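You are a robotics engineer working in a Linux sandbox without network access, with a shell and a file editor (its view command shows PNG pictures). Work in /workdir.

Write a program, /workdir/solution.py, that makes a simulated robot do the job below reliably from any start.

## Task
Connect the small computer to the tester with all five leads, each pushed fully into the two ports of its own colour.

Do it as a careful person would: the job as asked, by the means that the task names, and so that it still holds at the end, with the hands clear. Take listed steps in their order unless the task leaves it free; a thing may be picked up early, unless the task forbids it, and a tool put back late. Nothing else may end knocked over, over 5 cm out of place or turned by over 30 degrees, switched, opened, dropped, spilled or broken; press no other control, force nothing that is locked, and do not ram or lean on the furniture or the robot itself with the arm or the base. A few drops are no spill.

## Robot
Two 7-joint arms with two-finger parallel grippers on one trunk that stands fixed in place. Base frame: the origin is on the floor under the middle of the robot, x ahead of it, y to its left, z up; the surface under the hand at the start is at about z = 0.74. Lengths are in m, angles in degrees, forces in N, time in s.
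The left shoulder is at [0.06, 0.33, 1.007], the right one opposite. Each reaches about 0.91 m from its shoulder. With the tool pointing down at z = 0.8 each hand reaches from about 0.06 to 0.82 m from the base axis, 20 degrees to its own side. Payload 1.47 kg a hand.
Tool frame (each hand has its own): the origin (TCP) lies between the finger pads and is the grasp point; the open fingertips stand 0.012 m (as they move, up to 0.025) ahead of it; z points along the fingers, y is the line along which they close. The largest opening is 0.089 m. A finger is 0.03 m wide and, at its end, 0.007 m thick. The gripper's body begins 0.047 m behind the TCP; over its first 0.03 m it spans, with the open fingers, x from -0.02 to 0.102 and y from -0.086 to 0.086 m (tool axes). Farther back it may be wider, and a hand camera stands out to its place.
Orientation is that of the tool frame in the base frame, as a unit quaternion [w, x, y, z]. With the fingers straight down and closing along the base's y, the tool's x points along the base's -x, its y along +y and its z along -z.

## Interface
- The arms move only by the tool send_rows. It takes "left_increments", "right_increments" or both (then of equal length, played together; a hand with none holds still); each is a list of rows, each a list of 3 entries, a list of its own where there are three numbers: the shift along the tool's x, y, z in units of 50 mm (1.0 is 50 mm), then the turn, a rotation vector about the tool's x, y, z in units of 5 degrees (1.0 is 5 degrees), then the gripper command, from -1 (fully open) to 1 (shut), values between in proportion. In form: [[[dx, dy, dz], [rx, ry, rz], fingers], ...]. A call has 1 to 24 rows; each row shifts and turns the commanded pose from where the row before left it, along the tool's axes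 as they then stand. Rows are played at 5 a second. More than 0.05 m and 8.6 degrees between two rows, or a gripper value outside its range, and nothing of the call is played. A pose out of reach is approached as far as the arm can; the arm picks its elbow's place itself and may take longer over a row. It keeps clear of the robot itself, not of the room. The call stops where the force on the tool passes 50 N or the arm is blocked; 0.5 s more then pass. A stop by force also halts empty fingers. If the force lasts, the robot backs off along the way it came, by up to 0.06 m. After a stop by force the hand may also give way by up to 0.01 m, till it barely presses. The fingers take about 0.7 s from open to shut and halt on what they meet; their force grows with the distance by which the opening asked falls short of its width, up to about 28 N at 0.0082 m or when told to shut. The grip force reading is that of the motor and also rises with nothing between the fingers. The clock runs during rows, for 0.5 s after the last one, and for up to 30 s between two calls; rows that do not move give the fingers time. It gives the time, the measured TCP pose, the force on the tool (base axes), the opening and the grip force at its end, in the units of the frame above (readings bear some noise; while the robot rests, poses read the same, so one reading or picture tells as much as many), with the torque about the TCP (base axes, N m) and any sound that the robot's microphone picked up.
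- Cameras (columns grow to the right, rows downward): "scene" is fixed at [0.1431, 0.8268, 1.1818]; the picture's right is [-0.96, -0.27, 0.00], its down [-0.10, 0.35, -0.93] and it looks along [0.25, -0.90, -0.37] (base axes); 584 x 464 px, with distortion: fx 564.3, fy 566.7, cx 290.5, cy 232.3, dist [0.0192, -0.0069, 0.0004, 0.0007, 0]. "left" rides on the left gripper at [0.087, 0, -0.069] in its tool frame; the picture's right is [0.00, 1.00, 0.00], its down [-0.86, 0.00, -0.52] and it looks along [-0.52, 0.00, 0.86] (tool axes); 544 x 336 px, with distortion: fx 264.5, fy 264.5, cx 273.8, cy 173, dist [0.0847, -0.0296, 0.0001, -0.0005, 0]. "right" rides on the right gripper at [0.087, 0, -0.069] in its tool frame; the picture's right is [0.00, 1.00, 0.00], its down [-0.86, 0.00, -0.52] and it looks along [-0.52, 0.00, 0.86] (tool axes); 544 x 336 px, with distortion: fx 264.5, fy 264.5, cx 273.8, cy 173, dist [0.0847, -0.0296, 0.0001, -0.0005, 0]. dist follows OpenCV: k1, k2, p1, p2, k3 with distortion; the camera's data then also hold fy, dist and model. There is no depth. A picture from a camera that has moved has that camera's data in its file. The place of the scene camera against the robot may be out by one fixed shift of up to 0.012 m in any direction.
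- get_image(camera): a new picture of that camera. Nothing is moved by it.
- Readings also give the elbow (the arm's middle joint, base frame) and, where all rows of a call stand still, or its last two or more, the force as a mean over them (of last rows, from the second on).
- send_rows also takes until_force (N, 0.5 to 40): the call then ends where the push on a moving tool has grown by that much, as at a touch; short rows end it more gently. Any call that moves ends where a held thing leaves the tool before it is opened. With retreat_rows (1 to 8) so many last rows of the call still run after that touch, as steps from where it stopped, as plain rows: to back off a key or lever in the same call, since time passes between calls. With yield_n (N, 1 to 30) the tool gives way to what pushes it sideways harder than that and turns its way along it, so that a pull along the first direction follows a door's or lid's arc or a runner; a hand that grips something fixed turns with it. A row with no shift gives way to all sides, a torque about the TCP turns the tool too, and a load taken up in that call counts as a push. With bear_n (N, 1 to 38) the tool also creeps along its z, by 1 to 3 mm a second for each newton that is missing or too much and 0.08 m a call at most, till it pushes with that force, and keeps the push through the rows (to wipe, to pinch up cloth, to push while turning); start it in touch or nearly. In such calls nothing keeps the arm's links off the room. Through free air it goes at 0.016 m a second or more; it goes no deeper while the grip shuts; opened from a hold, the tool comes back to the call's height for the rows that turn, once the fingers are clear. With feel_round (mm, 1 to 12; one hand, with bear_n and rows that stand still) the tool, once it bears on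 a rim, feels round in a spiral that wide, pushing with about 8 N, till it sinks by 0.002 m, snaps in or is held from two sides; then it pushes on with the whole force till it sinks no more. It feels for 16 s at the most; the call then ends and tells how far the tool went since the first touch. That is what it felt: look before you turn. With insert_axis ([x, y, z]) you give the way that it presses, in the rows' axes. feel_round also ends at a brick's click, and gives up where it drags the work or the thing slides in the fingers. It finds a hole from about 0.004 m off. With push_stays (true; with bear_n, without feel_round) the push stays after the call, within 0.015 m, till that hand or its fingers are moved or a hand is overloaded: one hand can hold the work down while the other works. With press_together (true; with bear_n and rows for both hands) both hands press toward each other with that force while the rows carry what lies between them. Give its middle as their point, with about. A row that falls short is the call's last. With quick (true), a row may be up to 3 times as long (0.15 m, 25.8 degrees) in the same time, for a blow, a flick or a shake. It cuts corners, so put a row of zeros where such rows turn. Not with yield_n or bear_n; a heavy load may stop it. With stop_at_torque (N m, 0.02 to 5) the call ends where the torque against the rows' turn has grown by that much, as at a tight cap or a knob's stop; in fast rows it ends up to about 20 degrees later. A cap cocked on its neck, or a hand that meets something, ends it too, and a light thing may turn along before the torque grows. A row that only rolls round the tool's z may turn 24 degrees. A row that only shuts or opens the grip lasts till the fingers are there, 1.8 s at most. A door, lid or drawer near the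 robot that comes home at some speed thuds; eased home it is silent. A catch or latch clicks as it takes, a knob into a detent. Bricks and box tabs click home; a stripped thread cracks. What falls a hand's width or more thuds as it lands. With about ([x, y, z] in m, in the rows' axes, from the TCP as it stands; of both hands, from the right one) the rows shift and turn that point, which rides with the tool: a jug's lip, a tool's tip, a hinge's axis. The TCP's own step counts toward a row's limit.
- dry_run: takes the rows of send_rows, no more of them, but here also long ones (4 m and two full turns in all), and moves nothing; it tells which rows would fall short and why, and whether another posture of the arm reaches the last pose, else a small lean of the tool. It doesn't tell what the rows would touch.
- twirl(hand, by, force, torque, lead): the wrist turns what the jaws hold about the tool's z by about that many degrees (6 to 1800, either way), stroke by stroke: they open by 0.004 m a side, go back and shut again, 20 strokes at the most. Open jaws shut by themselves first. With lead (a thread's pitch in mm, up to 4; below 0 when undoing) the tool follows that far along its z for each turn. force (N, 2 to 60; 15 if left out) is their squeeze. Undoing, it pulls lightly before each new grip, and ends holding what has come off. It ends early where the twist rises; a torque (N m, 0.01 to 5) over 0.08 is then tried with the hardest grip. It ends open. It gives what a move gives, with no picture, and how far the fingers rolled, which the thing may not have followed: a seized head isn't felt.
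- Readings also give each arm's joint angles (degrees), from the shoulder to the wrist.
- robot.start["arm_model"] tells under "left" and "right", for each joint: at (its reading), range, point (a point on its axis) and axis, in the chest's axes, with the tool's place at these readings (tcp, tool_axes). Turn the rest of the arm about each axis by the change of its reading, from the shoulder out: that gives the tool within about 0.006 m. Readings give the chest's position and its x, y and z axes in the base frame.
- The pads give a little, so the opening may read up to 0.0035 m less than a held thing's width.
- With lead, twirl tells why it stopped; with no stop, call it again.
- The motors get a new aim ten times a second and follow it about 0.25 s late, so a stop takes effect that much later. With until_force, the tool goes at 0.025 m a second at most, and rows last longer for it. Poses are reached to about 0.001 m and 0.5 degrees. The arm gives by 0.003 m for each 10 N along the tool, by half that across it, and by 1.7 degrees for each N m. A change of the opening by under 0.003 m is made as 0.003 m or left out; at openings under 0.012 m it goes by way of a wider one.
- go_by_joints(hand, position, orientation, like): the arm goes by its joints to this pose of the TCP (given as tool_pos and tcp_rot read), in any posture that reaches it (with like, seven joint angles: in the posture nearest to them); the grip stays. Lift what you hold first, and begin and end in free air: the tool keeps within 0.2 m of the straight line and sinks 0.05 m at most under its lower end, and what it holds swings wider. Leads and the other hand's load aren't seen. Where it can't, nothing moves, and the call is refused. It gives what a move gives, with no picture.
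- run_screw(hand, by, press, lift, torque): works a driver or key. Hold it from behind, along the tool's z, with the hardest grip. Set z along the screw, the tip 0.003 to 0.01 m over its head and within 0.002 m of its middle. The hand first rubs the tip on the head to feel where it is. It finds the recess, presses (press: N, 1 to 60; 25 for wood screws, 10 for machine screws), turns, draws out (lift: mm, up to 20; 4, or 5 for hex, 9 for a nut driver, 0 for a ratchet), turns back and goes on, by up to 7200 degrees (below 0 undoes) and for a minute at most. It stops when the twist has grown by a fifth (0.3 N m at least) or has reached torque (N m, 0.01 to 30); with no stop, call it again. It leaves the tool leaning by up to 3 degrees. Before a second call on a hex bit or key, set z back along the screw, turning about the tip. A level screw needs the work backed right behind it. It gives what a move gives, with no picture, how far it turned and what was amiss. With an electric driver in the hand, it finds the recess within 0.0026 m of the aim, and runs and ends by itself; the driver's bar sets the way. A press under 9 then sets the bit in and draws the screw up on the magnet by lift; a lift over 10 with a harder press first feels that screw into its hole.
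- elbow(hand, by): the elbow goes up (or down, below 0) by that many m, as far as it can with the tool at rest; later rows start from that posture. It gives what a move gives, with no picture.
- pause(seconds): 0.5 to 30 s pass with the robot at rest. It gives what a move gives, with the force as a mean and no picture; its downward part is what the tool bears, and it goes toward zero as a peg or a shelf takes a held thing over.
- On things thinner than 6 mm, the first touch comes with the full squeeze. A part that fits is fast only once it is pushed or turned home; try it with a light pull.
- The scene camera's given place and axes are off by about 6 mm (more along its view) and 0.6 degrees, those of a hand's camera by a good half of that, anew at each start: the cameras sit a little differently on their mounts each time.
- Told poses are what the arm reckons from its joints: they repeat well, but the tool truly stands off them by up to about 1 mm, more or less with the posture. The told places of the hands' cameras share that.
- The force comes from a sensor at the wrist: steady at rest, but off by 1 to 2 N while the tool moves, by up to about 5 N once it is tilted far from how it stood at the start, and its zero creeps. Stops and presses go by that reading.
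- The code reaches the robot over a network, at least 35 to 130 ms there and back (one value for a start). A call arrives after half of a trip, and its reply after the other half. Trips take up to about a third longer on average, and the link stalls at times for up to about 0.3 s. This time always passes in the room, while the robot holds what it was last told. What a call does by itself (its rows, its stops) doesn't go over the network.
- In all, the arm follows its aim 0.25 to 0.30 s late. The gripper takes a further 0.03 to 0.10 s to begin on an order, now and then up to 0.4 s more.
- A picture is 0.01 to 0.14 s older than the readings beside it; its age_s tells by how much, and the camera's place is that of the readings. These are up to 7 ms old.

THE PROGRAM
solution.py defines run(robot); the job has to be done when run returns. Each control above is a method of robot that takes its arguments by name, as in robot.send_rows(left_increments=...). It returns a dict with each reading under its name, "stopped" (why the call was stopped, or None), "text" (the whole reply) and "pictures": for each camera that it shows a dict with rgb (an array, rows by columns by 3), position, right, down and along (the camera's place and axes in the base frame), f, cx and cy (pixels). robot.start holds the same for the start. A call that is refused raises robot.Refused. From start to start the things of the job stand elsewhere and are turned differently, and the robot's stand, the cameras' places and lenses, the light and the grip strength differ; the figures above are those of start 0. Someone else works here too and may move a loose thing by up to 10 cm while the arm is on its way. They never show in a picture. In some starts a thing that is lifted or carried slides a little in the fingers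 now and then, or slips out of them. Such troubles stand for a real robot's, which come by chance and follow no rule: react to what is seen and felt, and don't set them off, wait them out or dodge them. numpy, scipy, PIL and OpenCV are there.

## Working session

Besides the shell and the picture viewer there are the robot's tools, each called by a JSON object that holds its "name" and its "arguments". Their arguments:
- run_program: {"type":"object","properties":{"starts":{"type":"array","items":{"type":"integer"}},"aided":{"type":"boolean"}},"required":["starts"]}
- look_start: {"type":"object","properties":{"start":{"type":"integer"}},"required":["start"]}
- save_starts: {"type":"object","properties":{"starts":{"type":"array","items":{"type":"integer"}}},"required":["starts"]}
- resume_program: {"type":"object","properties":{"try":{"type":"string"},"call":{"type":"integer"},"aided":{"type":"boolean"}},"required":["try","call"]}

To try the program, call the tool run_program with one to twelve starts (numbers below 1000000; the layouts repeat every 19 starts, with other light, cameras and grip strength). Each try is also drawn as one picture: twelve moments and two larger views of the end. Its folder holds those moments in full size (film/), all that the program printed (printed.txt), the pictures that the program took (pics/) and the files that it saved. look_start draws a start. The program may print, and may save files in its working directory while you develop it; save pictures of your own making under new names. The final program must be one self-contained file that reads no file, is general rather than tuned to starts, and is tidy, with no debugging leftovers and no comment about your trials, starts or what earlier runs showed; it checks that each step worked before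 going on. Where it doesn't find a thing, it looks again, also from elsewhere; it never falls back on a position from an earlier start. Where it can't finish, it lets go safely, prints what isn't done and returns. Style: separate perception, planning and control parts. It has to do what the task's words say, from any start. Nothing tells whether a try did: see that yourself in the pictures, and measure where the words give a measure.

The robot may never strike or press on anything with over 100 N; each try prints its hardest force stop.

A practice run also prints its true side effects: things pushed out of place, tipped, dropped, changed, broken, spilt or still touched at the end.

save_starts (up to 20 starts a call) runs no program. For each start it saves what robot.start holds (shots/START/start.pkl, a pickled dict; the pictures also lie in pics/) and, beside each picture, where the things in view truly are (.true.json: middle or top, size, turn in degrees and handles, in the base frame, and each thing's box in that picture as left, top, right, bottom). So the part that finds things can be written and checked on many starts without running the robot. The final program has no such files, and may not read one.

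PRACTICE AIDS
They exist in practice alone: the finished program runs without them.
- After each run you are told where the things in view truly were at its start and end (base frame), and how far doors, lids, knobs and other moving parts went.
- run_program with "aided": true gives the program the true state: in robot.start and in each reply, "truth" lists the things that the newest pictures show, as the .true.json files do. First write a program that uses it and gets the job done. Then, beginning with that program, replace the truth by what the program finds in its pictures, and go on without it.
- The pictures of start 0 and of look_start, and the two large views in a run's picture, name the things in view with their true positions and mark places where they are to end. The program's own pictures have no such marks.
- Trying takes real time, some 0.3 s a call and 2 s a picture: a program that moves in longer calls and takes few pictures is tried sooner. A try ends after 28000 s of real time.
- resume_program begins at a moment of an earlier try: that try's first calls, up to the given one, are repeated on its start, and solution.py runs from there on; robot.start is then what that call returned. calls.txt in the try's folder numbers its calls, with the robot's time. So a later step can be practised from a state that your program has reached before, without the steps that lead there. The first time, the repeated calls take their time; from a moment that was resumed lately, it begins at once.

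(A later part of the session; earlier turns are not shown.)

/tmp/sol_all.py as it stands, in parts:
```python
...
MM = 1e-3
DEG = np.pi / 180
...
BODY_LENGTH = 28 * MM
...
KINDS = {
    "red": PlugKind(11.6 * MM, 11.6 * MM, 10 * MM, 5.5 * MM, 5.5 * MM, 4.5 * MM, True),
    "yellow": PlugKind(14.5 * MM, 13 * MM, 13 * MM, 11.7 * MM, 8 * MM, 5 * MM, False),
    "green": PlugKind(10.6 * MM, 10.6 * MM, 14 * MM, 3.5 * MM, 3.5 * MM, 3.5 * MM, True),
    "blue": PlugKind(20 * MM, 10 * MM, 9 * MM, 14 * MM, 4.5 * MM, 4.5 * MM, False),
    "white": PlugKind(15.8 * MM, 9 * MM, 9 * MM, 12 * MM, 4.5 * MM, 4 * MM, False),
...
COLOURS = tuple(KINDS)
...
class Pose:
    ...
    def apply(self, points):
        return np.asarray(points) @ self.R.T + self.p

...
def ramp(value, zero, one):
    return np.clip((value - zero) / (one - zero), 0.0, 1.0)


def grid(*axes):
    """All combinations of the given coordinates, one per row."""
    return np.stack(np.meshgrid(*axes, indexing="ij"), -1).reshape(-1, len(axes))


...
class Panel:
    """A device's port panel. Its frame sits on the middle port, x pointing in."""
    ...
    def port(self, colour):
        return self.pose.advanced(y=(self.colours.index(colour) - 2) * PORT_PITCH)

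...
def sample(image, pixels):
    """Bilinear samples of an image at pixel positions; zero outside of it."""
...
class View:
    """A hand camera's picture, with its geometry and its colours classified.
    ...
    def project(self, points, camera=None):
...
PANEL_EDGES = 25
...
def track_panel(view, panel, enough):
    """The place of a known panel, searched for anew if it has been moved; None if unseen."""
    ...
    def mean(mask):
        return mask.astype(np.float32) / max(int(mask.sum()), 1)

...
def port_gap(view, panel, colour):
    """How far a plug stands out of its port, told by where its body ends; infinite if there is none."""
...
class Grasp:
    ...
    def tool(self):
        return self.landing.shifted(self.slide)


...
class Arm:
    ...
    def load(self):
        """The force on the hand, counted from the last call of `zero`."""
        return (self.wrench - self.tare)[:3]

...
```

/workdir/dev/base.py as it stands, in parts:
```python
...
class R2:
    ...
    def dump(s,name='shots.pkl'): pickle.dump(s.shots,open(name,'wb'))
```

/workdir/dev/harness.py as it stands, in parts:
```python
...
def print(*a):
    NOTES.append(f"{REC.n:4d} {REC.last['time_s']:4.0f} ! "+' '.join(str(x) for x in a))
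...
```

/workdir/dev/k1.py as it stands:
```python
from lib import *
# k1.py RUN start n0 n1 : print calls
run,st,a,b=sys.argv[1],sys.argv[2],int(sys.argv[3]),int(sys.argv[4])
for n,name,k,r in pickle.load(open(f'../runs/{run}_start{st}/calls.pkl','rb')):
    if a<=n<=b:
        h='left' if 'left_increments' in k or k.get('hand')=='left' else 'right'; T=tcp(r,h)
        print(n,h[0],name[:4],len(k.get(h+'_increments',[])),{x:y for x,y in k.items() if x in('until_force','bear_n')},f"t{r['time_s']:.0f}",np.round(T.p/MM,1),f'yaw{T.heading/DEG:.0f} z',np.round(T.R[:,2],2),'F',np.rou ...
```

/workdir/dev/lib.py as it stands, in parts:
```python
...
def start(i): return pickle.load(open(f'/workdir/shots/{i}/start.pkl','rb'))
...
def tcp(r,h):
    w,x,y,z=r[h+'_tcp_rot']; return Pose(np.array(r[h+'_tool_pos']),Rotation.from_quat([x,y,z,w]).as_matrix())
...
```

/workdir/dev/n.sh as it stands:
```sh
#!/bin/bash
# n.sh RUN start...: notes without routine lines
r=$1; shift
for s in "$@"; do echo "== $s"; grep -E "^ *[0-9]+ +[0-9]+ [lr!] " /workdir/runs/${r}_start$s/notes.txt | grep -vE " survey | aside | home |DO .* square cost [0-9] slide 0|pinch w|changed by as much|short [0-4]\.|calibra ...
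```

View /workdir/dev/out/m.png

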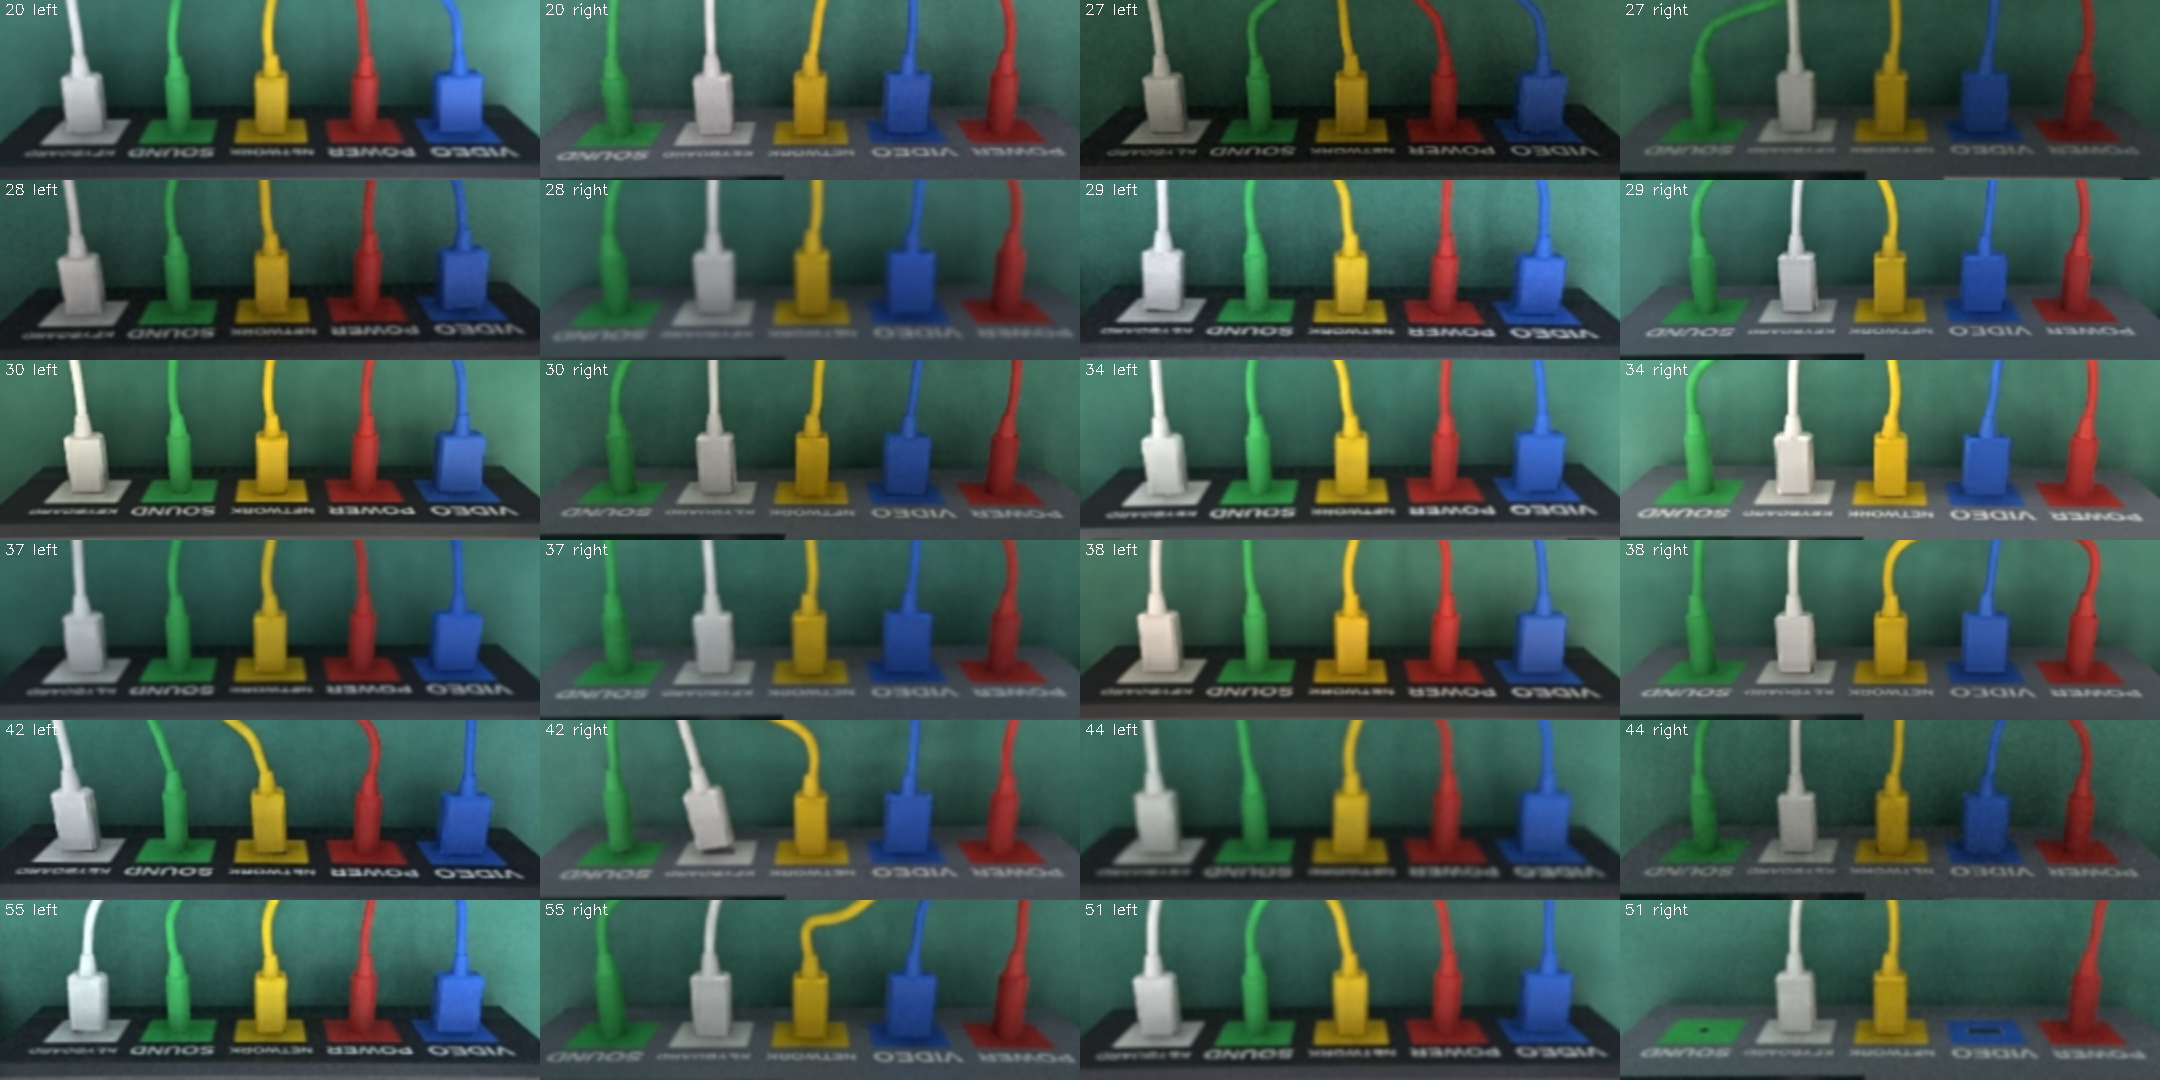

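```bash
cd /workdir/dev; python k1.py 024 42 357 372 | cut -c1-170; python k1.py 024 42 435 438 | cut -c1-170; grep -E "^ *[0-9]+ +[0-9]+ [lr!] " ../runs/024_start51/notes.txt | awk '$1>=215' | cut -c1-130 | grep -v felt
```

```text
357 r send 10 {} t560 [ 502.7 -238.4  831.1] yaw-69 z [ 0.35  0.13 -0.93] F [ 0.2  0.2 -0.5] T [-0.02  0.01 -0.02] w0.0 
358 r send 3 {} t561 [ 519.8 -232.8  784.2] yaw-70 z [ 0.35  0.13 -0.93] F [ 0.3  0.4 -0.5] T [-0.05  0.01 -0.03] w0.0 
359 r send 7 {'until_force': 4} t563 [ 527.2 -230.   766.6] yaw-70 z [ 0.35  0.13 -0.93] F [ 0.2  0.  -0.8] T [ 0.03 -0.02 -0.01] w0.0 
360 r send 9 {'until_force': 8} t567 [ 446.7 -260.3  766.1] yaw-70 z [ 0.35  0.13 -0.93] F [ 1.8  0.6 -0.2] T [-0.02  0.02 -0.01] w0.0 
361 r send 9 {} t570 [ 436.  -264.1  912.3] yaw-70 z [ 0.35  0.13 -0.93] F [ 0.   0.3 -0.9] T [-0.02 -0.05 -0.02] w0.0 
362 r send 12 {} t573 [ 540.7 -196.5  920.9] yaw-3 z [-0.21  0.01 -0.98] F [ 0.4  0.3 -0.8] T [-0.05  0.09 -0.02] w88.7 
364 r send 13 {} t576 [ 435.5 -258.4  939.9] yaw-90 z [ 0.    0.38 -0.93] F [ 0.5  0.2 -0.6] T [0.02 0.08 0.01] w0.0 
366 r send 6 {} t579 [ 429.3 -477.2  939.6] yaw-90 z [ 0.    0.38 -0.93] F [ 1.   0.4 -0.9] T [0.   0.12 0.04] w0.0 
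368 r send 10 {} t583 [ 492.8 -265.5  833.6] yaw-56 z [-0.  0. -1.] F [ 0.2  0.3 -0.8] T [-0.04  0.02 -0.03] w13.9 
369 r send 3 {} t584 [ 493.4 -266.4  783.8] yaw-56 z [-0.  0. -1.] F [0.3 0.1 0.4] T [-0.03  0.04 -0.01] w13.9 
370 r send 8 {'until_force': 4} t586 [ 494.1 -266.7  770.1] yaw-56 z [ 0.  0. -1.] F [1.3 0.  1.8] T [-0.07 -0.02 -0.01] w13.9 stopped in row 7 (
371 r send 9 {} t588 [ 493.7 -266.2  911.2] yaw-56 z [-0.  0. -1.] F [ 0.2  0.1 -0.8] T [-0.01  0.04 -0.02] w13.9 
372 r send 1 {} t589 [ 493.7 -266.1  911.2] yaw-56 z [-0.  0. -1.] F [ 0.1  0.1 -0.8] T [ 0.    0.01 -0.02] w0.0 
435 r send 11 {} t695 [ 446.3 -249.5  833.3] yaw-49 z [ 0.  0. -1.] F [ 0.4  0.6 -0.2] T [-0.09  0.06 -0.01] w13.9 
436 r send 3 {} t696 [ 446.3 -249.2  783.4] yaw-49 z [ 0.  0. -1.] F [0.4 0.3 0.4] T [-0.05  0.02  0.  ] w13.9 
437 r send 8 {'until_force': 4} t698 [ 448.  -250.4  771.2] yaw-49 z [ 0.01  0.   -1.  ] F [2.2 0.3 1.7] T [-0.05  0.04 -0.04] w13.9 stopped in row 6 (
438 r send 9 {} t700 [ 447.4 -249.3  911.6] yaw-49 z [-0.  0. -1.] F [ 0.   0.6 -0.6] T [-0.09  0.   -0.02] w13.9 
 218  359 l survey 2 ['b1.1sq0']
 220  362 l DO blue square cost 0 slide 0 at [409. 308.] 86
 240  392 l home [-1.1  0.3 -0.4] [-13.  -0.   2.]
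 258  418 r survey 4 ['r0.9pi169', 'b1.1sq186', 'y1.1sq21', 'w1.1sq0', 'g1.1sq0']
 260  422 r DO white square cost 0 slide 0 at [ 323. -153.] -85
 280  453 r home [-0.1  0.2 -0.3] [-11.   1.  -0.]
 297  478 r survey 4 ['r0.9pi174', 'b1.0pi253', 'y1.1sq24', 'g1.1sq0']
 299  482 r DO yellow square cost 26 slide 18 at [ 384. -299.] -89
 304  494 r ROLLED yellow 19.5
 308  514 r meeting [41.7, 1.1, 0.9, 147.9, -157.1, 40.7, -12.4]
 322  538 r turned 0 tip 11.7 -> 19.1
 325  540 ! ['heard: thud']
 329  544 r turned 0 tip 11.7 -> 14.4
 355  582 r STUCK [ 1.2  0.2 -0. ] [-22.  -1.   3.]
 358  588 r aside [-54.  49.]
 374  624 r survey 4 ['r1.1ra85', 'b1.1sq21', 'y1.1sq0', 'g1.1sq0']
 374  624 r DO red rake cost 85 slide 73 at [481. -12.] 78
 379  638 ! the right arm fell short: stopped in row 4 (right hand): the force on the tool changed by as much as was asked; the co
 392  663 r survey 4 ['r1.1ra110', 'b1.1sq21', 'y1.1sq0', 'g1.1sq0']
 392  663 r DO red rake cost 110 slide 66 at [464.  -8.] 88
 397  678 ! the right arm fell short: stopped in row 3 (right hand): the force on the tool changed by as much as was asked; the co
 410  703 r survey 4 ['r1.1pi110', 'b1.1sq21', 'y1.1sq0', 'g1.1sq0']
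 410  703 r DO red pinch cost 110 slide 0 at [453.  -8.] 94
 414  715 r short 2.7
 415  716 r pinch w 3.5
 415  716 r aside [-121.   53.]
 430  752 r survey 4 ['r0.9sq32', 'b1.1sq0', 'y1.1sq0', 'g1.1sq0']
 433  760 r DO red square cost 26 slide 0 at [424.  69.] 88
 436  765 r short 4.0
 461  801 r STUCK [7.6 3.8 0.2] [-18.   1.   3.]
 464  806 r aside [-74.  18.]
 473  832 r panel moved [ 2.55  2.57  0.   -1.05]
 481  846 r survey 4 ['r1.1sq0', 'b1.1sq4', 'y1.1sq0', 'g1.1sq0']
 483  850 r DO red square cost 0 slide 0 at [347. 104.] -102
 504  886 r home [-1.2  0.9 -0.5] [-12.  -0.   1.]
 515  900 r survey 2 ['b0.9sq30', 'y1.1sq0', 'g1.1sq0']
 517  903 r DO yellow square cost 0 slide 0 at [ 328. -245.] -82
 521  909 r ROLLED yellow 14.4
 525  928 r meeting [8.8, 1.9, 34.0, 147.5, -156.4, 40.6, -13.7]
 539  947 r turned 0 tip 11.7 -> 14.4
 561  981 r home [-0.6 -0.1  0.5] [-14.   1.   0.]
 572  995 r survey 2 ['b0.9sq30', 'g1.1sq0']
 574  999 r DO blue square cost 33 slide 36 at [ 405. -172.] -114
 599 1041 r STUCK [-5.7  0.9 -1.2] [-22.  -1.   0.]
 602 1046 r aside [-45.   2.]
 616 1077 r survey 2 ['b1.1sq0', 'g1.1sq0']
 618 1080 r DO blue square cost 0 slide 0 at [ 358. -172.] -95
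 620 1083 ! .lower(grasp.landing) |   File "solution.py", line 1385, in lower |     self.travel((pose.advanced(z=-6 * MM), 0.025),
```

```bash
cd /workdir/dev; X="odd gaps" W=100 ./n.sh 024 20 27 28 29 30 34 37 38 44 55
```

```text
== 20
22 r PEEL green pinch 110 [490 -371];40 r bears [-17 5 -4] [5 -0 10];42 r pulled [0 -0 -0] [-17 5 -4] [5 -0 10];451 ! All five leads are connected.;
== 27
176 l green rake 85 slide 76 [438 215] 89;231 r blue square 26 [302 -196] -80;264 r red rake 85 slide 51 [379 -223] -83;311 r red square 18 [335 -228] -105;344 r green rake 85 slide 56 [416 -281] -90;433 ! All five leads are connected.;
== 28
177 l yellow square 39 slide 48 [422 73] 93;368 r green rake 88 slide 75 [509 -356] -87;420 ! All five leads are connected.;
== 29
103 l yellow square 40 slide 48 [464 138] 90;134 l blue pinch 89 [381 116] 77;184 l blue square 59 slide 54 [343 150] 74;253 r red rake 85 slide 54 [479 -192] -54;266 r red square 68 [438 -211] -87;299 r green rake 85 slide 62 [449 -143] -93;414 ! All five leads are connected.;
== 30
173 l blue square 17 [329 116] 91;310 r green rake 93 slide 76 [439 -261] -106;396 ! All five leads are connected.;
== 34
81 l white square 24 slide 18 [485 123] 80;119 l yellow pinch 90 [562 75] 110;122 l short 5;122 ! something is in the way the yellow plug;130 l yellow rake 111 slide 53 [558 75] 119;349 r yellow rake 85 slide 61 [626 -362] -82;360 r green rake 85 slide 59 [589 -208] -97;371 r green rake 110 slide 45 [564 -204] -104;421 r green square 42 slide 54 [529 -195] -113;456 ! All five leads are connected.;
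== 37
78 l yellow rake 83 slide 60 [492 198] 100;89 l yellow pinch 84 [438 177] 146;138 l green rake 85 slide 55 [467 82] 89;151 l green square 78 [454 83] 93;302 r red square 39 [403 -357] -97;334 r yellow rake 86 slide 49 [463 -297] -127;347 ! there is no room for the hand the yellow plug;355 r yellow pinch 71 [421 -274] -150;372 r yellow square 25 [354 -273] -152;436 r green rake 88 slide 72 [499 -408] -88;485 ! All five leads are connected.;
== 38
18 r PEEL green pinch 96 [600 -337];35 r bears [-17 5 -3] [5 -0 9 ];37 r pulled [0 0 -0] [-17 5 -3] [5 -0 9 ];96 l green rake 85 slide 50 [492 159] 102;252 r ROLLED yellow 13;255 r meeting [130, -58, -94, 152, -157, 64, -66];260 r felt 11 [0 -0 -0];263 r felt 8 [-0 -0 -0];271 r turned 90 tip 8 -> 14;341 r red rake 85 slide 56 [469 -265] -84;358 r red square 25 [417 -261] -114;392 r blue pinch 111 [373 -155] -91;395 r short 5;395 ! something is in the way the blue plug;445 r blue square 44 slide 54 [372 -155] -90;481 ! All five leads are connected.;
== 44
23 l PEEL green pinch 84 [507 278];40 l bears [-19 -2 -6] [3 -0 10];42 l pulled [0 -0 -0] [-19 -2 -6] [3 -0 10];145 l red square 24 slide 18 [356 115] 98;256 r green rake 97 slide 71 [459 -183] -98;341 r short 8;341 ! something is in the way the white plug;351 r green square 27 slide 12 [405 -188] -108;373 r STUCK [-10 0 -2] [-23 -0 3];397 r STUCK [2 1 -3 ] [-25 0 4];442 r white square 46 slide 12 [277 -249] -92;475 r green pinch 89 [463 -315] -15;492 r green square 25 [404 -375] -52;520 r STUCK [-2 -0 -0] [-22 -1 2];523 r HANGS;533 r PRESS green 6;534 ! : out of reach;563 r PRESS green 7;593 ! All five leads are connected.;
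== 55
31 l PEEL yellow pinch 84 [595 201];47 l bears [-15 -1 -6] [5 3 9 ];49 l pulled [0 -0 -1] [-15 -1 -6] [5 3 9 ];66 l panel moved [2 3 0 -0];235 l blue square 21 slide 12 [408 57] 89;351 r ROLLED yellow 13;355 r meeting [23, -0, 8, 149, -162, 40, -9];359 ! : out of reach;371 r yellow rake 88 slide 80 [512 -94] 36;388 r green rake 85 slide 59 [531 -299] -71;479 r yellow square 30 [490 -99] 56;484 r ROLLED yellow 18;489 r meeting [-20, -0, 52, 149, -163, 40, -8];493 ! : out of reach;505 r yellow rake 108 slide 70 [501 -85] 25;518 r yellow pinch 94 [444 -91] 164;537 r yellow square 50 [394 -161] -143;559 r STUCK [-5 0 1] [-22 -1 2];595 ! All five leads are connected.;
```

```bash
cd /workdir/dev; cat > k2.py <<'E'
from lib import *
# k2.py RUN start n... : joints and text of calls
run,st=sys.argv[1:3]; ns=[int(a) for a in sys.argv[3:]]
for n,name,k,r in pickle.load(open(f'../runs/{run}_start{st}/calls.pkl','rb')):
    if n in ns:
        h='left' if 'left_increments' in k or k.get('hand')=='left' else 'right'; T=tcp(r,h)
        print(n,h[0],name,np.round(T.p/MM),f'yaw{T.heading/DEG:.0f}',np.round(T.R[:,2],2),np.round(r[h+'_joint angles']).astype(int),[l[:260] for l in r['text'].splitlines() if 'reach' in l or 'heard' in l or 'robot' in l])
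E
python k2.py 024 55 354 355 356 357 358 359 360 361 362 363 364 488 489 490 491 492 493; python k2.py 024 44 532 533 534 535 536 537; python - <<'E'
import pickle
s=pickle.load(open('/workdir/shots/0/start.pkl','rb'))
for h in('left','right'): print([j['range'] for j in s['arm_model'][h]['joints']] if 'joints' in s['arm_model'][h] else s['arm_model'][h].keys())
E
```

```text
354 r send_rows [ 500. -100.  869.] yaw19 [ 0.07  0.03 -1.  ] [  20   10    8  124   -3   43 -169] []
355 r send_rows [500. -99. 889.] yaw19 [ 0.89  0.31 -0.34] [  23    0    8  150 -162   40  -10] []
356 l send_rows [548. -74. 964.] yaw108 [-0.37 -0.13 -0.92] [-140  -64  138   24   55  114  -43] ['left hand out of reach, approached as far as the arm can: row 13 (row 13: the arm is stretched; short by 0.008 m and 1.0 degrees)']
357 l send_rows [549. -72. 970.] yaw108 [-0.37 -0.13 -0.92] [-141  -64  140   22   54  115  -42] ['left hand out of reach, approached as far as the arm can: row 1 (row 1: joint 3 at its end (1 is at the shoulder); short by 0.008 m and 0.0 degrees)']
358 l send_rows [ 378.  418. 1001.] yaw30 [-0. -0. -1.] [-119   60  128  134  -43   92 -123] []
359 r send_rows [ 500. -100.  870.] yaw19 [ 0.07  0.03 -1.  ] [  21   10    7  124   -2   43 -169] []
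360 r send_rows [501. -99. 772.] yaw19 [ 0.07  0.03 -1.  ] [  23   22    5  126   -5   28 -168] []
361 r send_rows [501. -99. 772.] yaw19 [ 0.07  0.03 -1.  ] [  23   22    5  126   -5   28 -168] []
362 r send_rows [ 499. -100.  912.] yaw19 [ 0.07  0.03 -1.  ] [  21    6    7  121   -2   50 -170] []
363 r send_rows [ 499. -100.  912.] yaw19 [ 0.07  0.03 -1.  ] [  21    6    7  121   -2   50 -170] []
364 r send_rows [ 551. -266.  921.] yaw-3 [-0.2   0.01 -0.98] [   8   16   -2  102    3   73 -172] []
488 r send_rows [501. -99. 869.] yaw19 [ 0.07  0.02 -1.  ] [ -26   17   56  123  -21   45 -156] []
489 r send_rows [500. -99. 889.] yaw19 [ 0.89  0.31 -0.34] [ -21    0   52  150 -163   40   -9] []
490 l send_rows [548. -69. 966.] yaw108 [-0.38 -0.12 -0.92] [-141  -65  135   20   58  116  -42] ['left hand out of reach, approached as far as the arm can: row 13 (row 13: the arm is stretched; short by 0.014 m and 2.0 degrees)']
491 l send_rows [548. -68. 968.] yaw108 [-0.38 -0.12 -0.92] [-141  -65  135   20   58  117  -42] ['left hand out of reach, approached as far as the arm can: row 1 (row 1: the arm is stretched; short by 0.011 m and 0.0 degrees)']
492 l send_rows [ 380.  420. 1000.] yaw30 [ 0.01  0.   -1.  ] [-118   60  127  134  -44   92 -123] []
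493 r send_rows [500. -99. 870.] yaw19 [ 0.07  0.02 -1.  ] [ -24   16   54  123  -19   45 -158] []
532 r send_rows [ 445. -206.  919.] yaw11 [-0.09 -0.02 -1.  ] [ 175    6 -157  130    3   60 -176] ['right hand out of reach, approached as far as the arm can: row 6 (row 6: joint 1, 7 at its end (1 is at the shoulder); short by 0.006 m and 8.0 degrees)']
534 r send_rows [ 445. -217.  918.] yaw10 [-0.07 -0.02 -1.  ] [ 173    7 -158  132    3   59 -176] ['right hand out of reach, approached as far as the arm can: row 1 (row 1: joint 1, 7 at its end (1 is at the shoulder); short by 0.023 m and 3.0 degrees)']
535 r send_rows [ 445. -217.  918.] yaw10 [-0.07 -0.02 -1.  ] [ 173    7 -158  132    3   59 -176] []
536 r send_rows [ 443. -216.  988.] yaw9 [-0.07 -0.03 -1.  ] [ 175   12 -159  124    3   71 -175] ['right hand out of reach, approached as far as the arm can: row 2 (row 2: joint 1, 7 at its end (1 is at the shoulder); short by 0.011 m and 1.0 degrees)']
537 r go_by_joints [ 380. -421. 1000.] yaw-30 [ 0.  0. -1.] [  14  -32  -25  138  -13   72 -153] []
dict_keys(['at', 'range', 'point', 'axis', 'slides', 'tcp', 'tool_axes'])
dict_keys(['at', 'range', 'point', 'axis', 'slides', 'tcp', 'tool_axes'])
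```

```bash
cd /workdir/dev; cat > g2.py <<'E'
from lib import *
import glob
from multiprocessing import Pool
def one(d):
    out=[]
    L=pickle.load(open(d+'/log.pkl','rb')); S=[e for e in L if e['tag']=='state'][0]; P=[Panel(*p) for p in S['panels']]
    for k,cam in enumerate(('left','right')):
        for e in [e for e in L if e['tag']=='inspect' and e['cam']==cam]:
            v=View(e['picture'],S['mounts'][k],0.0888); pl=track_panel(v,P[k],2*PANEL_EDGES)
            if pl is None: continue
            P[k].place=pl
            for c in COLOURS:
                own=v.grey*ramp(v.light,.6,.85) if c=='white' else v.colour[c]
                xs,ys=np.arange(-10,-60,-.5)*MM,np.linspace(-.8,.8,21)*KINDS[c].width
                pts=P[k].port(c).apply(grid(xs,ys,[0.])).reshape(len(xs),len(ys),3)
                g=port_gap(v,P[k],c)
                if np.isfinite(g): out.append((d[-11:],e['n'],cam,c,g/MM,sample(own.astype(np.float32),v.project(pts)),round((v.tool.heading-pl[3])/DEG)))
    return out
if __name__=='__main__':
    with Pool(6) as p: R=sum(p.map(one,sorted(glob.glob('../runs/021_*')+glob.glob('../runs/024_*'))),[])
    pickle.dump(R,open('out/gaps.pkl','wb')); print(len(R))
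E
nproc; time python g2.py; python - <<'E'
import pickle,numpy as np,cv2
R=pickle.load(open('/workdir/dev/out/gaps.pkl','rb'))
for c in 'red yellow green blue white'.split():
    g=np.array([r[4] for r in R if r[3]==c]); print(c,len(g),np.percentile(g,[0,1,10,50,90,99,100]),[(r[0],r[1],r[4].round(1)) for r in R if r[3]==c and abs(r[4])>1.4][:40])
    W=np.array([1.6*r[5].mean(1) for r in R if r[3]==c]); print(np.round(np.median(W,0)[::4],2))
E
```

```text
2
1160
red 258 [-1.50000000e+00 -1.00000000e+00 -1.00000000e+00 -5.00000000e-01
  8.67361738e-16  5.00000000e-01  6.00000000e+00] [('021_start22', 164, np.float64(6.0)), ('021_start22', 177, np.float64(3.5)), ('021_start23', 271, np.float64(-1.5))]
[1.09 1.08 1.05 1.03 1.03 1.02 1.02 1.01 0.99 0.87 0.69 0.61 0.56 0.5
 0.41 0.37 0.36 0.35 0.35 0.35 0.35 0.35 0.36 0.36 0.36]
yellow 216 [-5.00000000e-01 -5.00000000e-01 -5.00000000e-01  8.67361738e-16
  5.00000000e-01  2.42500000e+00  2.50000000e+00] [('021_start21', 139, np.float64(2.5)), ('021_start21', 173, np.float64(2.0)), ('021_start21', 206, np.float64(2.5)), ('021_start21', 243, np.float64(2.5)), ('021_start21', 471, np.float64(2.0)), ('021_start26', 155, np.float64(1.5)), ('021_start26', 172, np.float64(1.5)), ('021_start26', 189, np.float64(2.0)), ('021_start26', 206, np.float64(2.0)), ('021_start26', 247, np.float64(1.5)), ('021_start26', 286, np.float64(1.5)), ('021_start26', 492, np.float64(1.5)), ('024_start44', 533, np.float64(2.0))]
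[1.09 1.11 1.1  1.1  1.09 1.08 1.08 1.07 1.04 0.9  0.7  0.55 0.5  0.45
 0.39 0.35 0.34 0.34 0.34 0.34 0.34 0.34 0.34 0.34 0.34]
green 187 [-4.50000000e+00 -1.78000000e+00 -1.00000000e+00  8.67361738e-16
  7.20000000e+00  2.00700000e+01  2.05000000e+01] [('021_start21', 173, np.float64(8.5)), ('021_start21', 243, np.float64(-1.5)), ('021_start22', 93, np.float64(13.5)), ('021_start22', 130, np.float64(13.5)), ('021_start22', 164, np.float64(13.5)), ('021_start22', 177, np.float64(14.5)), ('021_start22', 192, np.float64(2.0)), ('021_start22', 229, np.float64(5.5)), ('021_start23', 396, np.float64(8.0)), ('021_start23', 402, np.float64(1.5)), ('021_start23', 408, np.float64(1.5)), ('021_start23', 414, np.float64(1.5)), ('021_start25', 152, np.float64(10.0)), ('021_start25', 196, np.float64(11.5)), ('021_start25', 235, np.float64(20.5)), ('021_start25', 275, np.float64(20.5)), ('021_start26', 112, np.float64(7.5)), ('021_start26', 247, np.float64(-1.5)), ('021_start36', 324, np.float64(-3.5)), ('024_start27', 392, np.float64(20.0)), ('024_start27', 426, np.float64(19.5)), ('024_start27', 432, np.float64(19.5)), ('024_start28', 416, np.float64(1.5)), ('024_start37', 478, np.float64(8.0)), ('024_start42', 352, np.float64(-4.5)), ('024_start42', 430, np.float64(1.5)), ('024_start42', 441, np.float64(2.5)), ('024_start42', 452, np.float64(2.5)), ('024_start42', 462, np.float64(2.0)), ('024_start42', 497, np.float64(2.5)), ('024_start42', 503, np.float64(2.0)), ('024_start44', 556, np.float64(8.0)), ('024_start44', 529, np.float64(6.0)), ('024_start44', 531, np.float64(6.5)), ('024_start44', 533, np.float64(7.5)), ('024_start44', 539, np.float64(6.0)), ('024_start44', 541, np.float64(6.5)), ('024_start44', 543, np.float64(6.5)), ('024_start44', 559, np.float64(6.5)), ('024_start44',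 561, np.float64(7.0))]
[1.16 1.17 1.14 1.13 1.12 1.11 1.11 1.1  1.08 1.   0.87 0.79 0.73 0.67
 0.58 0.52 0.51 0.5  0.5  0.49 0.5  0.5  0.51 0.51 0.5 ]
blue 222 [-5.00000000e-01 -5.00000000e-01 -5.00000000e-01  8.67361738e-16
  4.50000000e-01  5.00000000e-01  1.00000000e+00] []
[1.08 1.09 1.08 1.07 1.06 1.06 1.06 1.06 1.03 0.94 0.52 0.37 0.34 0.3
 0.25 0.22 0.22 0.22 0.22 0.21 0.21 0.21 0.21 0.21 0.21]
white 277 [-1.00000000e+00 -1.00000000e+00 -5.00000000e-01 -5.00000000e-01
  8.67361738e-16  3.50000000e+00  4.00000000e+00] [('024_start42', 430, np.float64(3.5)), ('024_start42', 441, np.float64(3.0)), ('024_start42', 452, np.float64(4.0)), ('024_start42', 462, np.float64(3.5)), ('024_start42', 497, np.float64(3.5)), ('024_start42', 503, np.float64(2.5))]
[1.06 1.07 1.09 1.1  1.11 1.12 1.12 1.13 1.12 0.98 0.58 0.5  0.47 0.43
 0.35 0.33 0.32 0.32 0.32 0.33 0.33 0.32 0.32 0.32 0.32]
real	2m2.646s
user	2m15.781s
sys	0m15.209s
```

```bash
cd /workdir/dev; python - <<'E'
import pickle,numpy as np,cv2
R=pickle.load(open('/workdir/dev/out/gaps.pkl','rb'))
sel=[r for r in R if abs(r[4])>1.4]+[r for r in R if r[3]=='green' and abs(r[4])<1][:9]
ims=[]
for r in sel:
    im=cv2.resize((np.clip(r[5],0,1)*255).astype(np.uint8),(63,200),interpolation=cv2.INTER_LINEAR); im=cv2.cvtColor(im,cv2.COLOR_GRAY2BGR)
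    cv2.line(im,(0,76),(8,76),(0,0,255),1); im=np.pad(im,((0,30),(0,3),(0,0)))
    cv2.putText(im,f"{r[0][1:3]}/{r[0][-2:]} {r[3][0]}",(0,212),0,.4,(0,255,255),1); cv2.putText(im,f"{r[1]} {r[4]:.1f}",(0,226),0,.4,(0,255,255),1); ims.append(im)
cols=24; ims+=[np.zeros_like(ims[0])]*(-len(ims)%cols)
cv2.imwrite('out/m.png',np.vstack([np.hstack(ims[k:k+cols]) for k in range(0,len(ims),cols)]))
E
sed -n 1,107p ../src/b_view.py
```

```text
# ==============================================================================
# Perception
# ==============================================================================

def sample(image, pixels):
    """Bilinear samples of an image at pixel positions; zero outside of it."""
    flat = np.asarray(pixels, np.float32).reshape(-1, 2)
    padded = np.zeros(((len(flat) // 256 + 1) * 256, 2), np.float32)
    padded[:len(flat)] = flat
    values = cv2.remap(image, padded.reshape(-1, 256, 2), None, cv2.INTER_LINEAR)
    values = values.reshape((-1,) + image.shape[2:])[:len(flat)]
    return values.reshape(np.shape(pixels)[:-1] + image.shape[2:])


class View:
    """A hand camera's picture, with its geometry and its colours classified.

    mount is the camera's offset from its told place: a shift and a rotation
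    vector, both in the camera's axes.
    """

    def __init__(self, picture, mount, opening=MAX_OPENING):
        self.opening = opening
        self.rgb = cv2.GaussianBlur(np.asarray(picture["rgb"], np.float32), (0, 0), 0.6)
        self.shape = self.rgb.shape[:2]
        self.focal = np.array([picture["f"], picture.get("fy", picture["f"])])
        self.centre = np.array([picture["cx"], picture["cy"]])
        self.distortion = np.asarray(picture.get("dist", np.zeros(5)), float)
        u, _, v = np.linalg.svd(np.array([picture[k] for k in ("right", "down", "along")]).T)
        self.told = Pose(np.asarray(picture["position"], float), u @ v)
        self.tool = self.told @ CAMERA_IN_TOOL.inverse()
        self.camera = self.mounted(mount)
        self._classify()

    def mounted(self, mount):
        return self.told @ Pose(mount[:3], Rotation.from_rotvec(mount[3:]).as_matrix())

    def _classify(self):
        """Colours are judged against the mat's, which cancels cast and exposure."""
        logs = np.log(self.rgb + 4)
        few = logs[::3, ::3].reshape(-1, 3)
        redness, blueness = few[:, 0] - few[:, 1], few[:, 2] - few[:, 1]
        is_mat = (redness < -0.3) & (abs(blueness + 0.12) < 0.22) & (few[:, 1] > 3.8)
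        mat = np.median(few[is_mat], axis=0) if is_mat.sum() > 200 else np.log([70, 120, 106])
        logs = logs - mat.astype(np.float32)
        a, b = logs[..., 0] - logs[..., 1], logs[..., 2] - logs[..., 1]
        self.light = np.exp(logs[..., 1])
        lit = ramp(self.rgb.max(axis=-1), 14, 30)
        self.grey = ramp(np.hypot(a - 0.52, b - 0.13), 0.32, 0.2)
        self.mat = ramp(np.hypot(0.5 * (a - 0.03), b), 0.19, 0.11) * lit
        self.metal = (1 - self.mat) * self.grey * ramp(self.light, 0.3, 0.5)
        self.colour = {
            "red": ramp(a, 0.68, 1.1) * ramp(abs(b - 0.05), 0.45, 0.3) * lit,
            "yellow": ramp(b, -0.25, -0.7) * ramp(a, 0.15, 0.4) * lit,
            "green": ramp(b, -0.1, -0.3) * ramp(a, 0.2, 0.03) * lit,
            "blue": ramp(b, 0.27, 0.55) * ramp(a, 0.36, 0.2) * lit,
            "white": self.grey * ramp(self.light, 1.05, 1.4),
        }

    def project(self, points, camera=None):
        camera = camera or self.camera
        local = (np.asarray(points) - camera.p) @ camera.R
        xy = np.clip(local[..., :2] / np.maximum(local[..., 2:], 1e-3), -1.4, 1.4)
        x, y = xy[..., 0], xy[..., 1]
        k1, k2, p1, p2, k3 = self.distortion
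        r2 = x * x + y * y
        scale = 1 + r2 * (k1 + r2 * (k2 + r2 * k3))
        bent = np.stack([x * scale + 2 * p1 * x * y + p2 * (r2 + 2 * x * x),
                         y * scale + p1 * (r2 + 2 * y * y) + 2 * p2 * x * y], -1)
        return bent * self.focal + self.centre

    def on_plane(self, pixels, z):
        """The points at height z that the pixels show."""
        bent = (np.asarray(pixels, float).reshape(-1, 1, 2) - self.centre) / self.focal
        xy = cv2.undistortPoints(bent, np.eye(3), self.distortion).reshape(-1, 2)
        rays = np.c_[xy, np.ones(len(xy))] @ self.camera.R.T
        return self.camera.p + rays * (z - self.camera.p[2]) / np.minimum(rays[:, 2:], -1e-3)

    def contains(self, pixels, margin=1.0):
        limit = np.array(self.shape[::-1]) - 1 - margin
        return ((pixels >= margin) & (pixels <= limit)).all(axis=-1)

    def pixels_per_metre(self, point):
        return self.focal[0] / ((point - self.camera.p) @ self.camera.R[:, 2])


def find_edges(view, inside, pixels, normals, reach):
    """Along each normal, find where the map `inside` ends.

    Returns the offsets in pixels, set on the steepest change of colour, and
    whether an edge was found.
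    """
    step = 0.25
    offsets = np.arange(-reach - 2, reach + 2 + step, step)
    lines = pixels[:, None] + offsets[None, :, None] * normals[:, None]
    rgb, member = sample(view.rgb, lines), sample(inside, lines)
    slope = np.linalg.norm(rgb[:, 10:-6] - rgb[:, 6:-10], axis=-1)
    drop = np.clip(member[:, :-16] - member[:, 16:], 0.0, 0.6)
    rows = np.arange(len(pixels))
    best = np.clip((slope * drop).argmax(axis=1), 1, slope.shape[1] - 2)
    near = np.exp(-0.5 * ((np.arange(slope.shape[1]) - best[:, None]) * step / 1.2) ** 2)
    weight = near * slope ** 3 + 1e-9
    found = (weight * offsets[8:-8]).sum(axis=1) / weight.sum(axis=1)
    good = (drop[rows, best] > 0.35) & (slope[rows, best] > 3.5) & (abs(found) < reach - 0.3)
    return found, good & view.contains(pixels + found[:, None] * normals, 3)
```

View /workdir/dev/out/m.png

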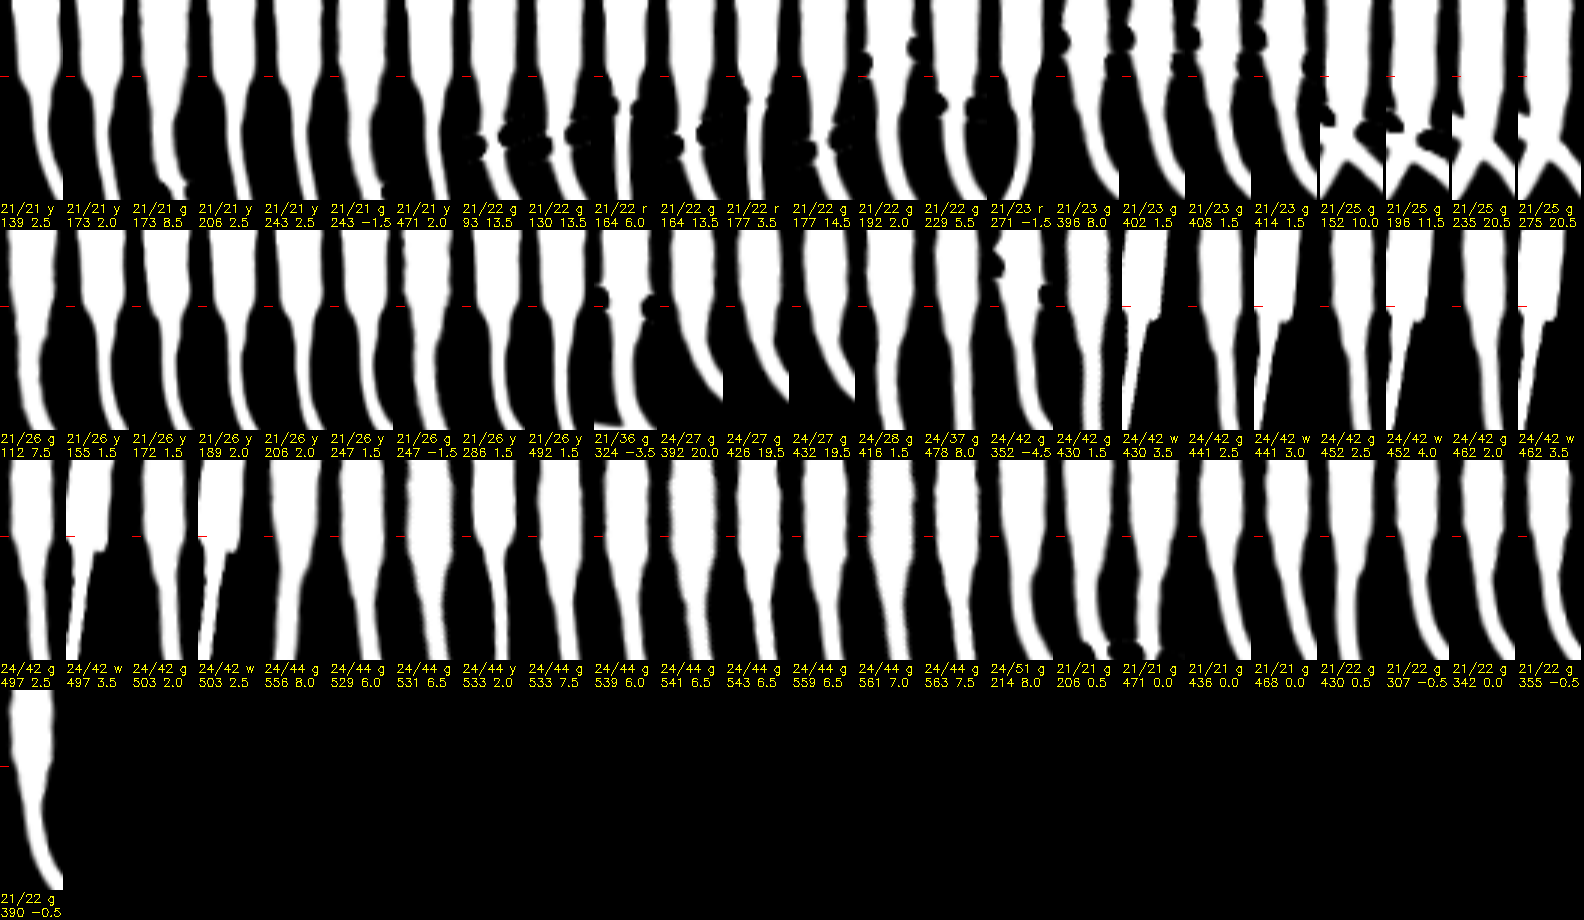

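```bash
cd /workdir/dev; sed -n 1,45p ../src/d_plug.py; cat > g3.py <<'E'
from lib import *
R=pickle.load(open('out/gaps.pkl','rb'))
def gap(r):
    kind=KINDS[r[3]]; xs=np.arange(10,60,.5)*MM; widths=1.6*kind.width*r[5].mean(1)*21/20
    m=(xs>=16*MM)&(xs<52*MM); xs,widths=xs[m],widths[m]
    gaps=np.arange(-3,13,.25)*MM
    outline=np.interp(xs-gaps[:,None]-BODY_LENGTH,np.array([-1.5,2.5,8,11])*MM,[kind.width,kind.cord+3.5*MM,kind.cord+1.8*MM,kind.cord])
    d=widths-outline; d-=np.median(d,axis=1,keepdims=True)
    return gaps[np.minimum(abs(d),1.2*MM).sum(1).argmin()]/MM
for c in COLOURS:
    S=[r for r in R if r[3]==c]; g=np.array([gap(r) for r in S]); print(c,np.percentile(g,[0,1,10,50,90,99,100]),[f"{r[0][1:3]}/{r[0][-2:]}:{r[1]}:{x}" for r,x in zip(S,g) if abs(x-np.median(g))>1.1])
E
python g3.py
```

```text
# ---- Plugs -------------------------------------------------------------------

LIKELY_SCORE, SURE_SCORE = 0.55, 0.85
SEATED_GAP = 2.8 * MM


def section(x, width, height, is_round):
    """The corners of a plug's cross-section at x."""
    if is_round:
        angles = np.arange(20) * np.pi / 10
        y, z = np.cos(angles) * width / 2, np.sin(angles) * height / 2
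    else:
        bevel = min(0.8 * MM, height / 12)
        y = np.outer([1, -1, 1, -1], [width / 2, width / 2 - bevel]).ravel()
        z = np.outer([1, 1, -1, -1], [height / 2 - bevel, height / 2]).ravel()
    return np.c_[np.full(len(y), x), y, z]


def plug_parts(kind):
    """The corners of the convex parts of a plug, in its frame."""
    def piece(is_round, *sections):
        return np.vstack([section(x, width, height, is_round) for x, width, height in sections])

    edge, back, boot_end = 0.6 * MM, -BODY_LENGTH, -BODY_LENGTH - BOOT_LENGTH
    full, bevelled = (kind.width, kind.height), (kind.width - 2 * edge, kind.height - 2 * edge)
    tip = (kind.tip_width, kind.tip_height)
    return {
        "body": piece(kind.is_round, (0.0, *bevelled), (-edge, *full),
                      (back + edge, *full), (back, *bevelled)),
        "boot": piece(True, (back, 7.6 * MM, 7.6 * MM), (boot_end, 5.2 * MM, 5.2 * MM)),
        "cord": piece(True, (boot_end, kind.cord, kind.cord),
                      (boot_end - 7 * MM, kind.cord + 3 * MM, kind.cord + 3 * MM)),
        "tip": piece(kind.is_round, (0.0, *tip), (kind.tip_length - MM, *tip),
                     (kind.tip_length, tip[0] - 1.5 * MM, tip[1] - 1.5 * MM)),
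    }


PARTS = {colour: plug_parts(kind) for colour, kind in KINDS.items()}


def paint(shape, *outlines):
    """A mask of the convex hulls of sets of pixel positions."""
    mask = np.zeros(shape, np.uint8)
    for pixels in outlines:
        hull = cv2.convexHull(np.round(np.asarray(pixels) * 16).astype(np.int32))
red [-0.75 -0.5  -0.25  0.    0.25  0.75  0.75] []
yellow [-2.    0.25  0.5   0.75  1.25  2.71  3.  ] ['21/21:139:2.0', '21/21:173:2.75', '21/21:206:2.5', '21/21:243:3.0', '21/21:471:2.75', '21/22:229:-0.5', '21/26:155:2.25', '21/26:189:2.0', '21/26:206:2.25', '21/26:247:2.0', '21/26:286:2.0', '21/26:492:2.25', '24/37:399:-2.0', '24/44:533:2.0']
green [-1.25 -0.78 -0.35  0.25  1.95  7.25  7.25] ['21/23:414:-1.25', '21/25:152:7.25', '21/25:196:6.25', '21/25:235:6.75', '21/25:275:7.0', '24/27:426:-1.0', '24/42:417:2.5', '24/42:430:1.75', '24/42:441:2.5', '24/42:452:2.75', '24/42:462:2.25', '24/42:497:2.25', '24/42:503:2.25', '24/44:529:7.25', '24/44:531:6.75', '24/44:533:7.25', '24/44:539:6.75', '24/44:541:6.75', '24/44:543:6.75', '24/44:559:7.25', '24/44:561:7.0', '24/44:563:6.5']
blue [-0.5  -0.5   0.    0.5   1.25  1.75  1.75] ['21/21:363:1.75', '21/22:177:1.75', '21/32:596:1.75', '21/33:307:1.75', '24/38:239:1.75']
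white [-2.   -1.75 -0.75  0.    0.75  1.5   3.  ] ['21/19:119:-2.0', '21/19:130:1.25', '21/22:58:-2.0', '21/25:97:-1.75', '21/26:189:1.25', '21/31:156:-1.5', '21/31:444:-1.25', '21/32:202:1.25', '21/33:378:-1.75', '21/36:139:1.5', '21/36:216:1.5', '21/36:272:1.25', '21/36:287:1.25', '24/30:60:-1.75', '24/37:432:-1.5', '24/42:500:1.25', '24/42:430:1.25', '24/42:441:1.25', '24/42:452:1.5', '24/42:462:1.75', '24/42:497:1.25', '24/42:503:3.0', '24/51:473:-1.25']
```

```bash
cd /workdir/dev; cat > g3.py <<'E'
from lib import *
R=pickle.load(open('out/gaps.pkl','rb'))
def gap(r,th,n):
    xs=np.arange(10,60,.5); widths=1.6*r[5].mean(1)
    m=(xs>=22)&(xs<52); xs,widths=xs[m],widths[m]
    steps=widths[:-8]-widths[8:]
    first=np.argmax(steps>min(th,.8*steps.max())); k=first+np.argmax(steps[first:first+n])
    return xs[k+4]-29
for th,n in ((.12,9),(.15,8)):
  for c in COLOURS:
    S=[r for r in R if r[3]==c]; g=np.array([gap(r,th,n) for r in S]); print(c,np.percentile(g,[0,1,10,50,90,99,100]),' '.join(f"{r[0][1:3]}/{r[0][-2:]}:{r[1]}:{x}" for r,x in zip(S,g) if x>1.1 or x<-1.6))
E
python g3.py
```

```text
red [-1.5 -1.  -1.  -0.5  0.   0.   0.5] 
yellow [-0.5  -0.5  -0.5   0.    0.5   1.92  2.  ] 21/21:139:1.5 21/21:173:2.0 21/21:206:2.0 21/21:243:1.5 21/21:471:2.0 21/26:172:1.5 21/26:189:1.5 21/26:492:1.5 24/44:543:1.5
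green [-4.5 -4.5 -1.  -0.5  1.7  7.   7.5] 21/22:192:2.0 21/23:396:-3.5 21/23:402:-4.5 21/23:408:-4.5 21/23:414:-4.0 21/25:152:7.0 21/25:196:4.5 21/25:235:5.5 21/25:275:5.5 21/36:324:-3.5 24/42:352:-4.5 24/42:430:1.5 24/42:441:2.5 24/42:452:2.5 24/42:462:2.5 24/42:497:2.5 24/42:503:2.5 24/44:529:6.5 24/44:531:6.5 24/44:533:7.5 24/44:539:6.0 24/44:541:5.5 24/44:543:6.5 24/44:559:6.5 24/44:561:7.0 24/44:563:7.0
blue [-0.5 -0.5 -0.5  0.   0.5  0.5  0.5] 
white [-1.  -1.  -1.  -0.5  0.   2.5  2.5] 24/42:430:2.5 24/42:441:2.5 24/42:452:2.5 24/42:462:2.0 24/42:497:2.5 24/42:503:2.5
red [-1.5 -1.  -1.  -0.5  0.   0.   0.5] 
yellow [-0.5  -0.5  -0.5   0.    0.5   1.92  2.  ] 21/21:139:1.5 21/21:173:2.0 21/21:206:2.0 21/21:243:1.5 21/21:471:2.0 21/26:189:1.5 21/26:492:1.5
green [-4.5 -4.5 -1.  -0.5  1.7  7.   7.5] 21/22:192:2.0 21/23:396:-3.5 21/23:402:-4.5 21/23:408:-4.5 21/23:414:-4.0 21/25:152:7.0 21/25:196:4.5 21/25:235:5.5 21/25:275:5.5 21/36:324:-3.5 24/42:352:-4.5 24/42:430:1.5 24/42:441:2.5 24/42:452:2.5 24/42:462:2.5 24/42:497:2.5 24/42:503:2.5 24/44:529:6.5 24/44:531:6.5 24/44:533:7.5 24/44:539:6.0 24/44:541:5.5 24/44:543:6.5 24/44:559:6.5 24/44:561:7.0 24/44:563:7.0
blue [-0.5 -0.5 -0.5  0.   0.5  0.5  0.5] 
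white [-1.  -1.  -1.  -0.5  0.   2.5  2.5] 24/42:430:2.5 24/42:441:2.5 24/42:452:2.5 24/42:462:2.0 24/42:497:2.5 24/42:503:2.5
```

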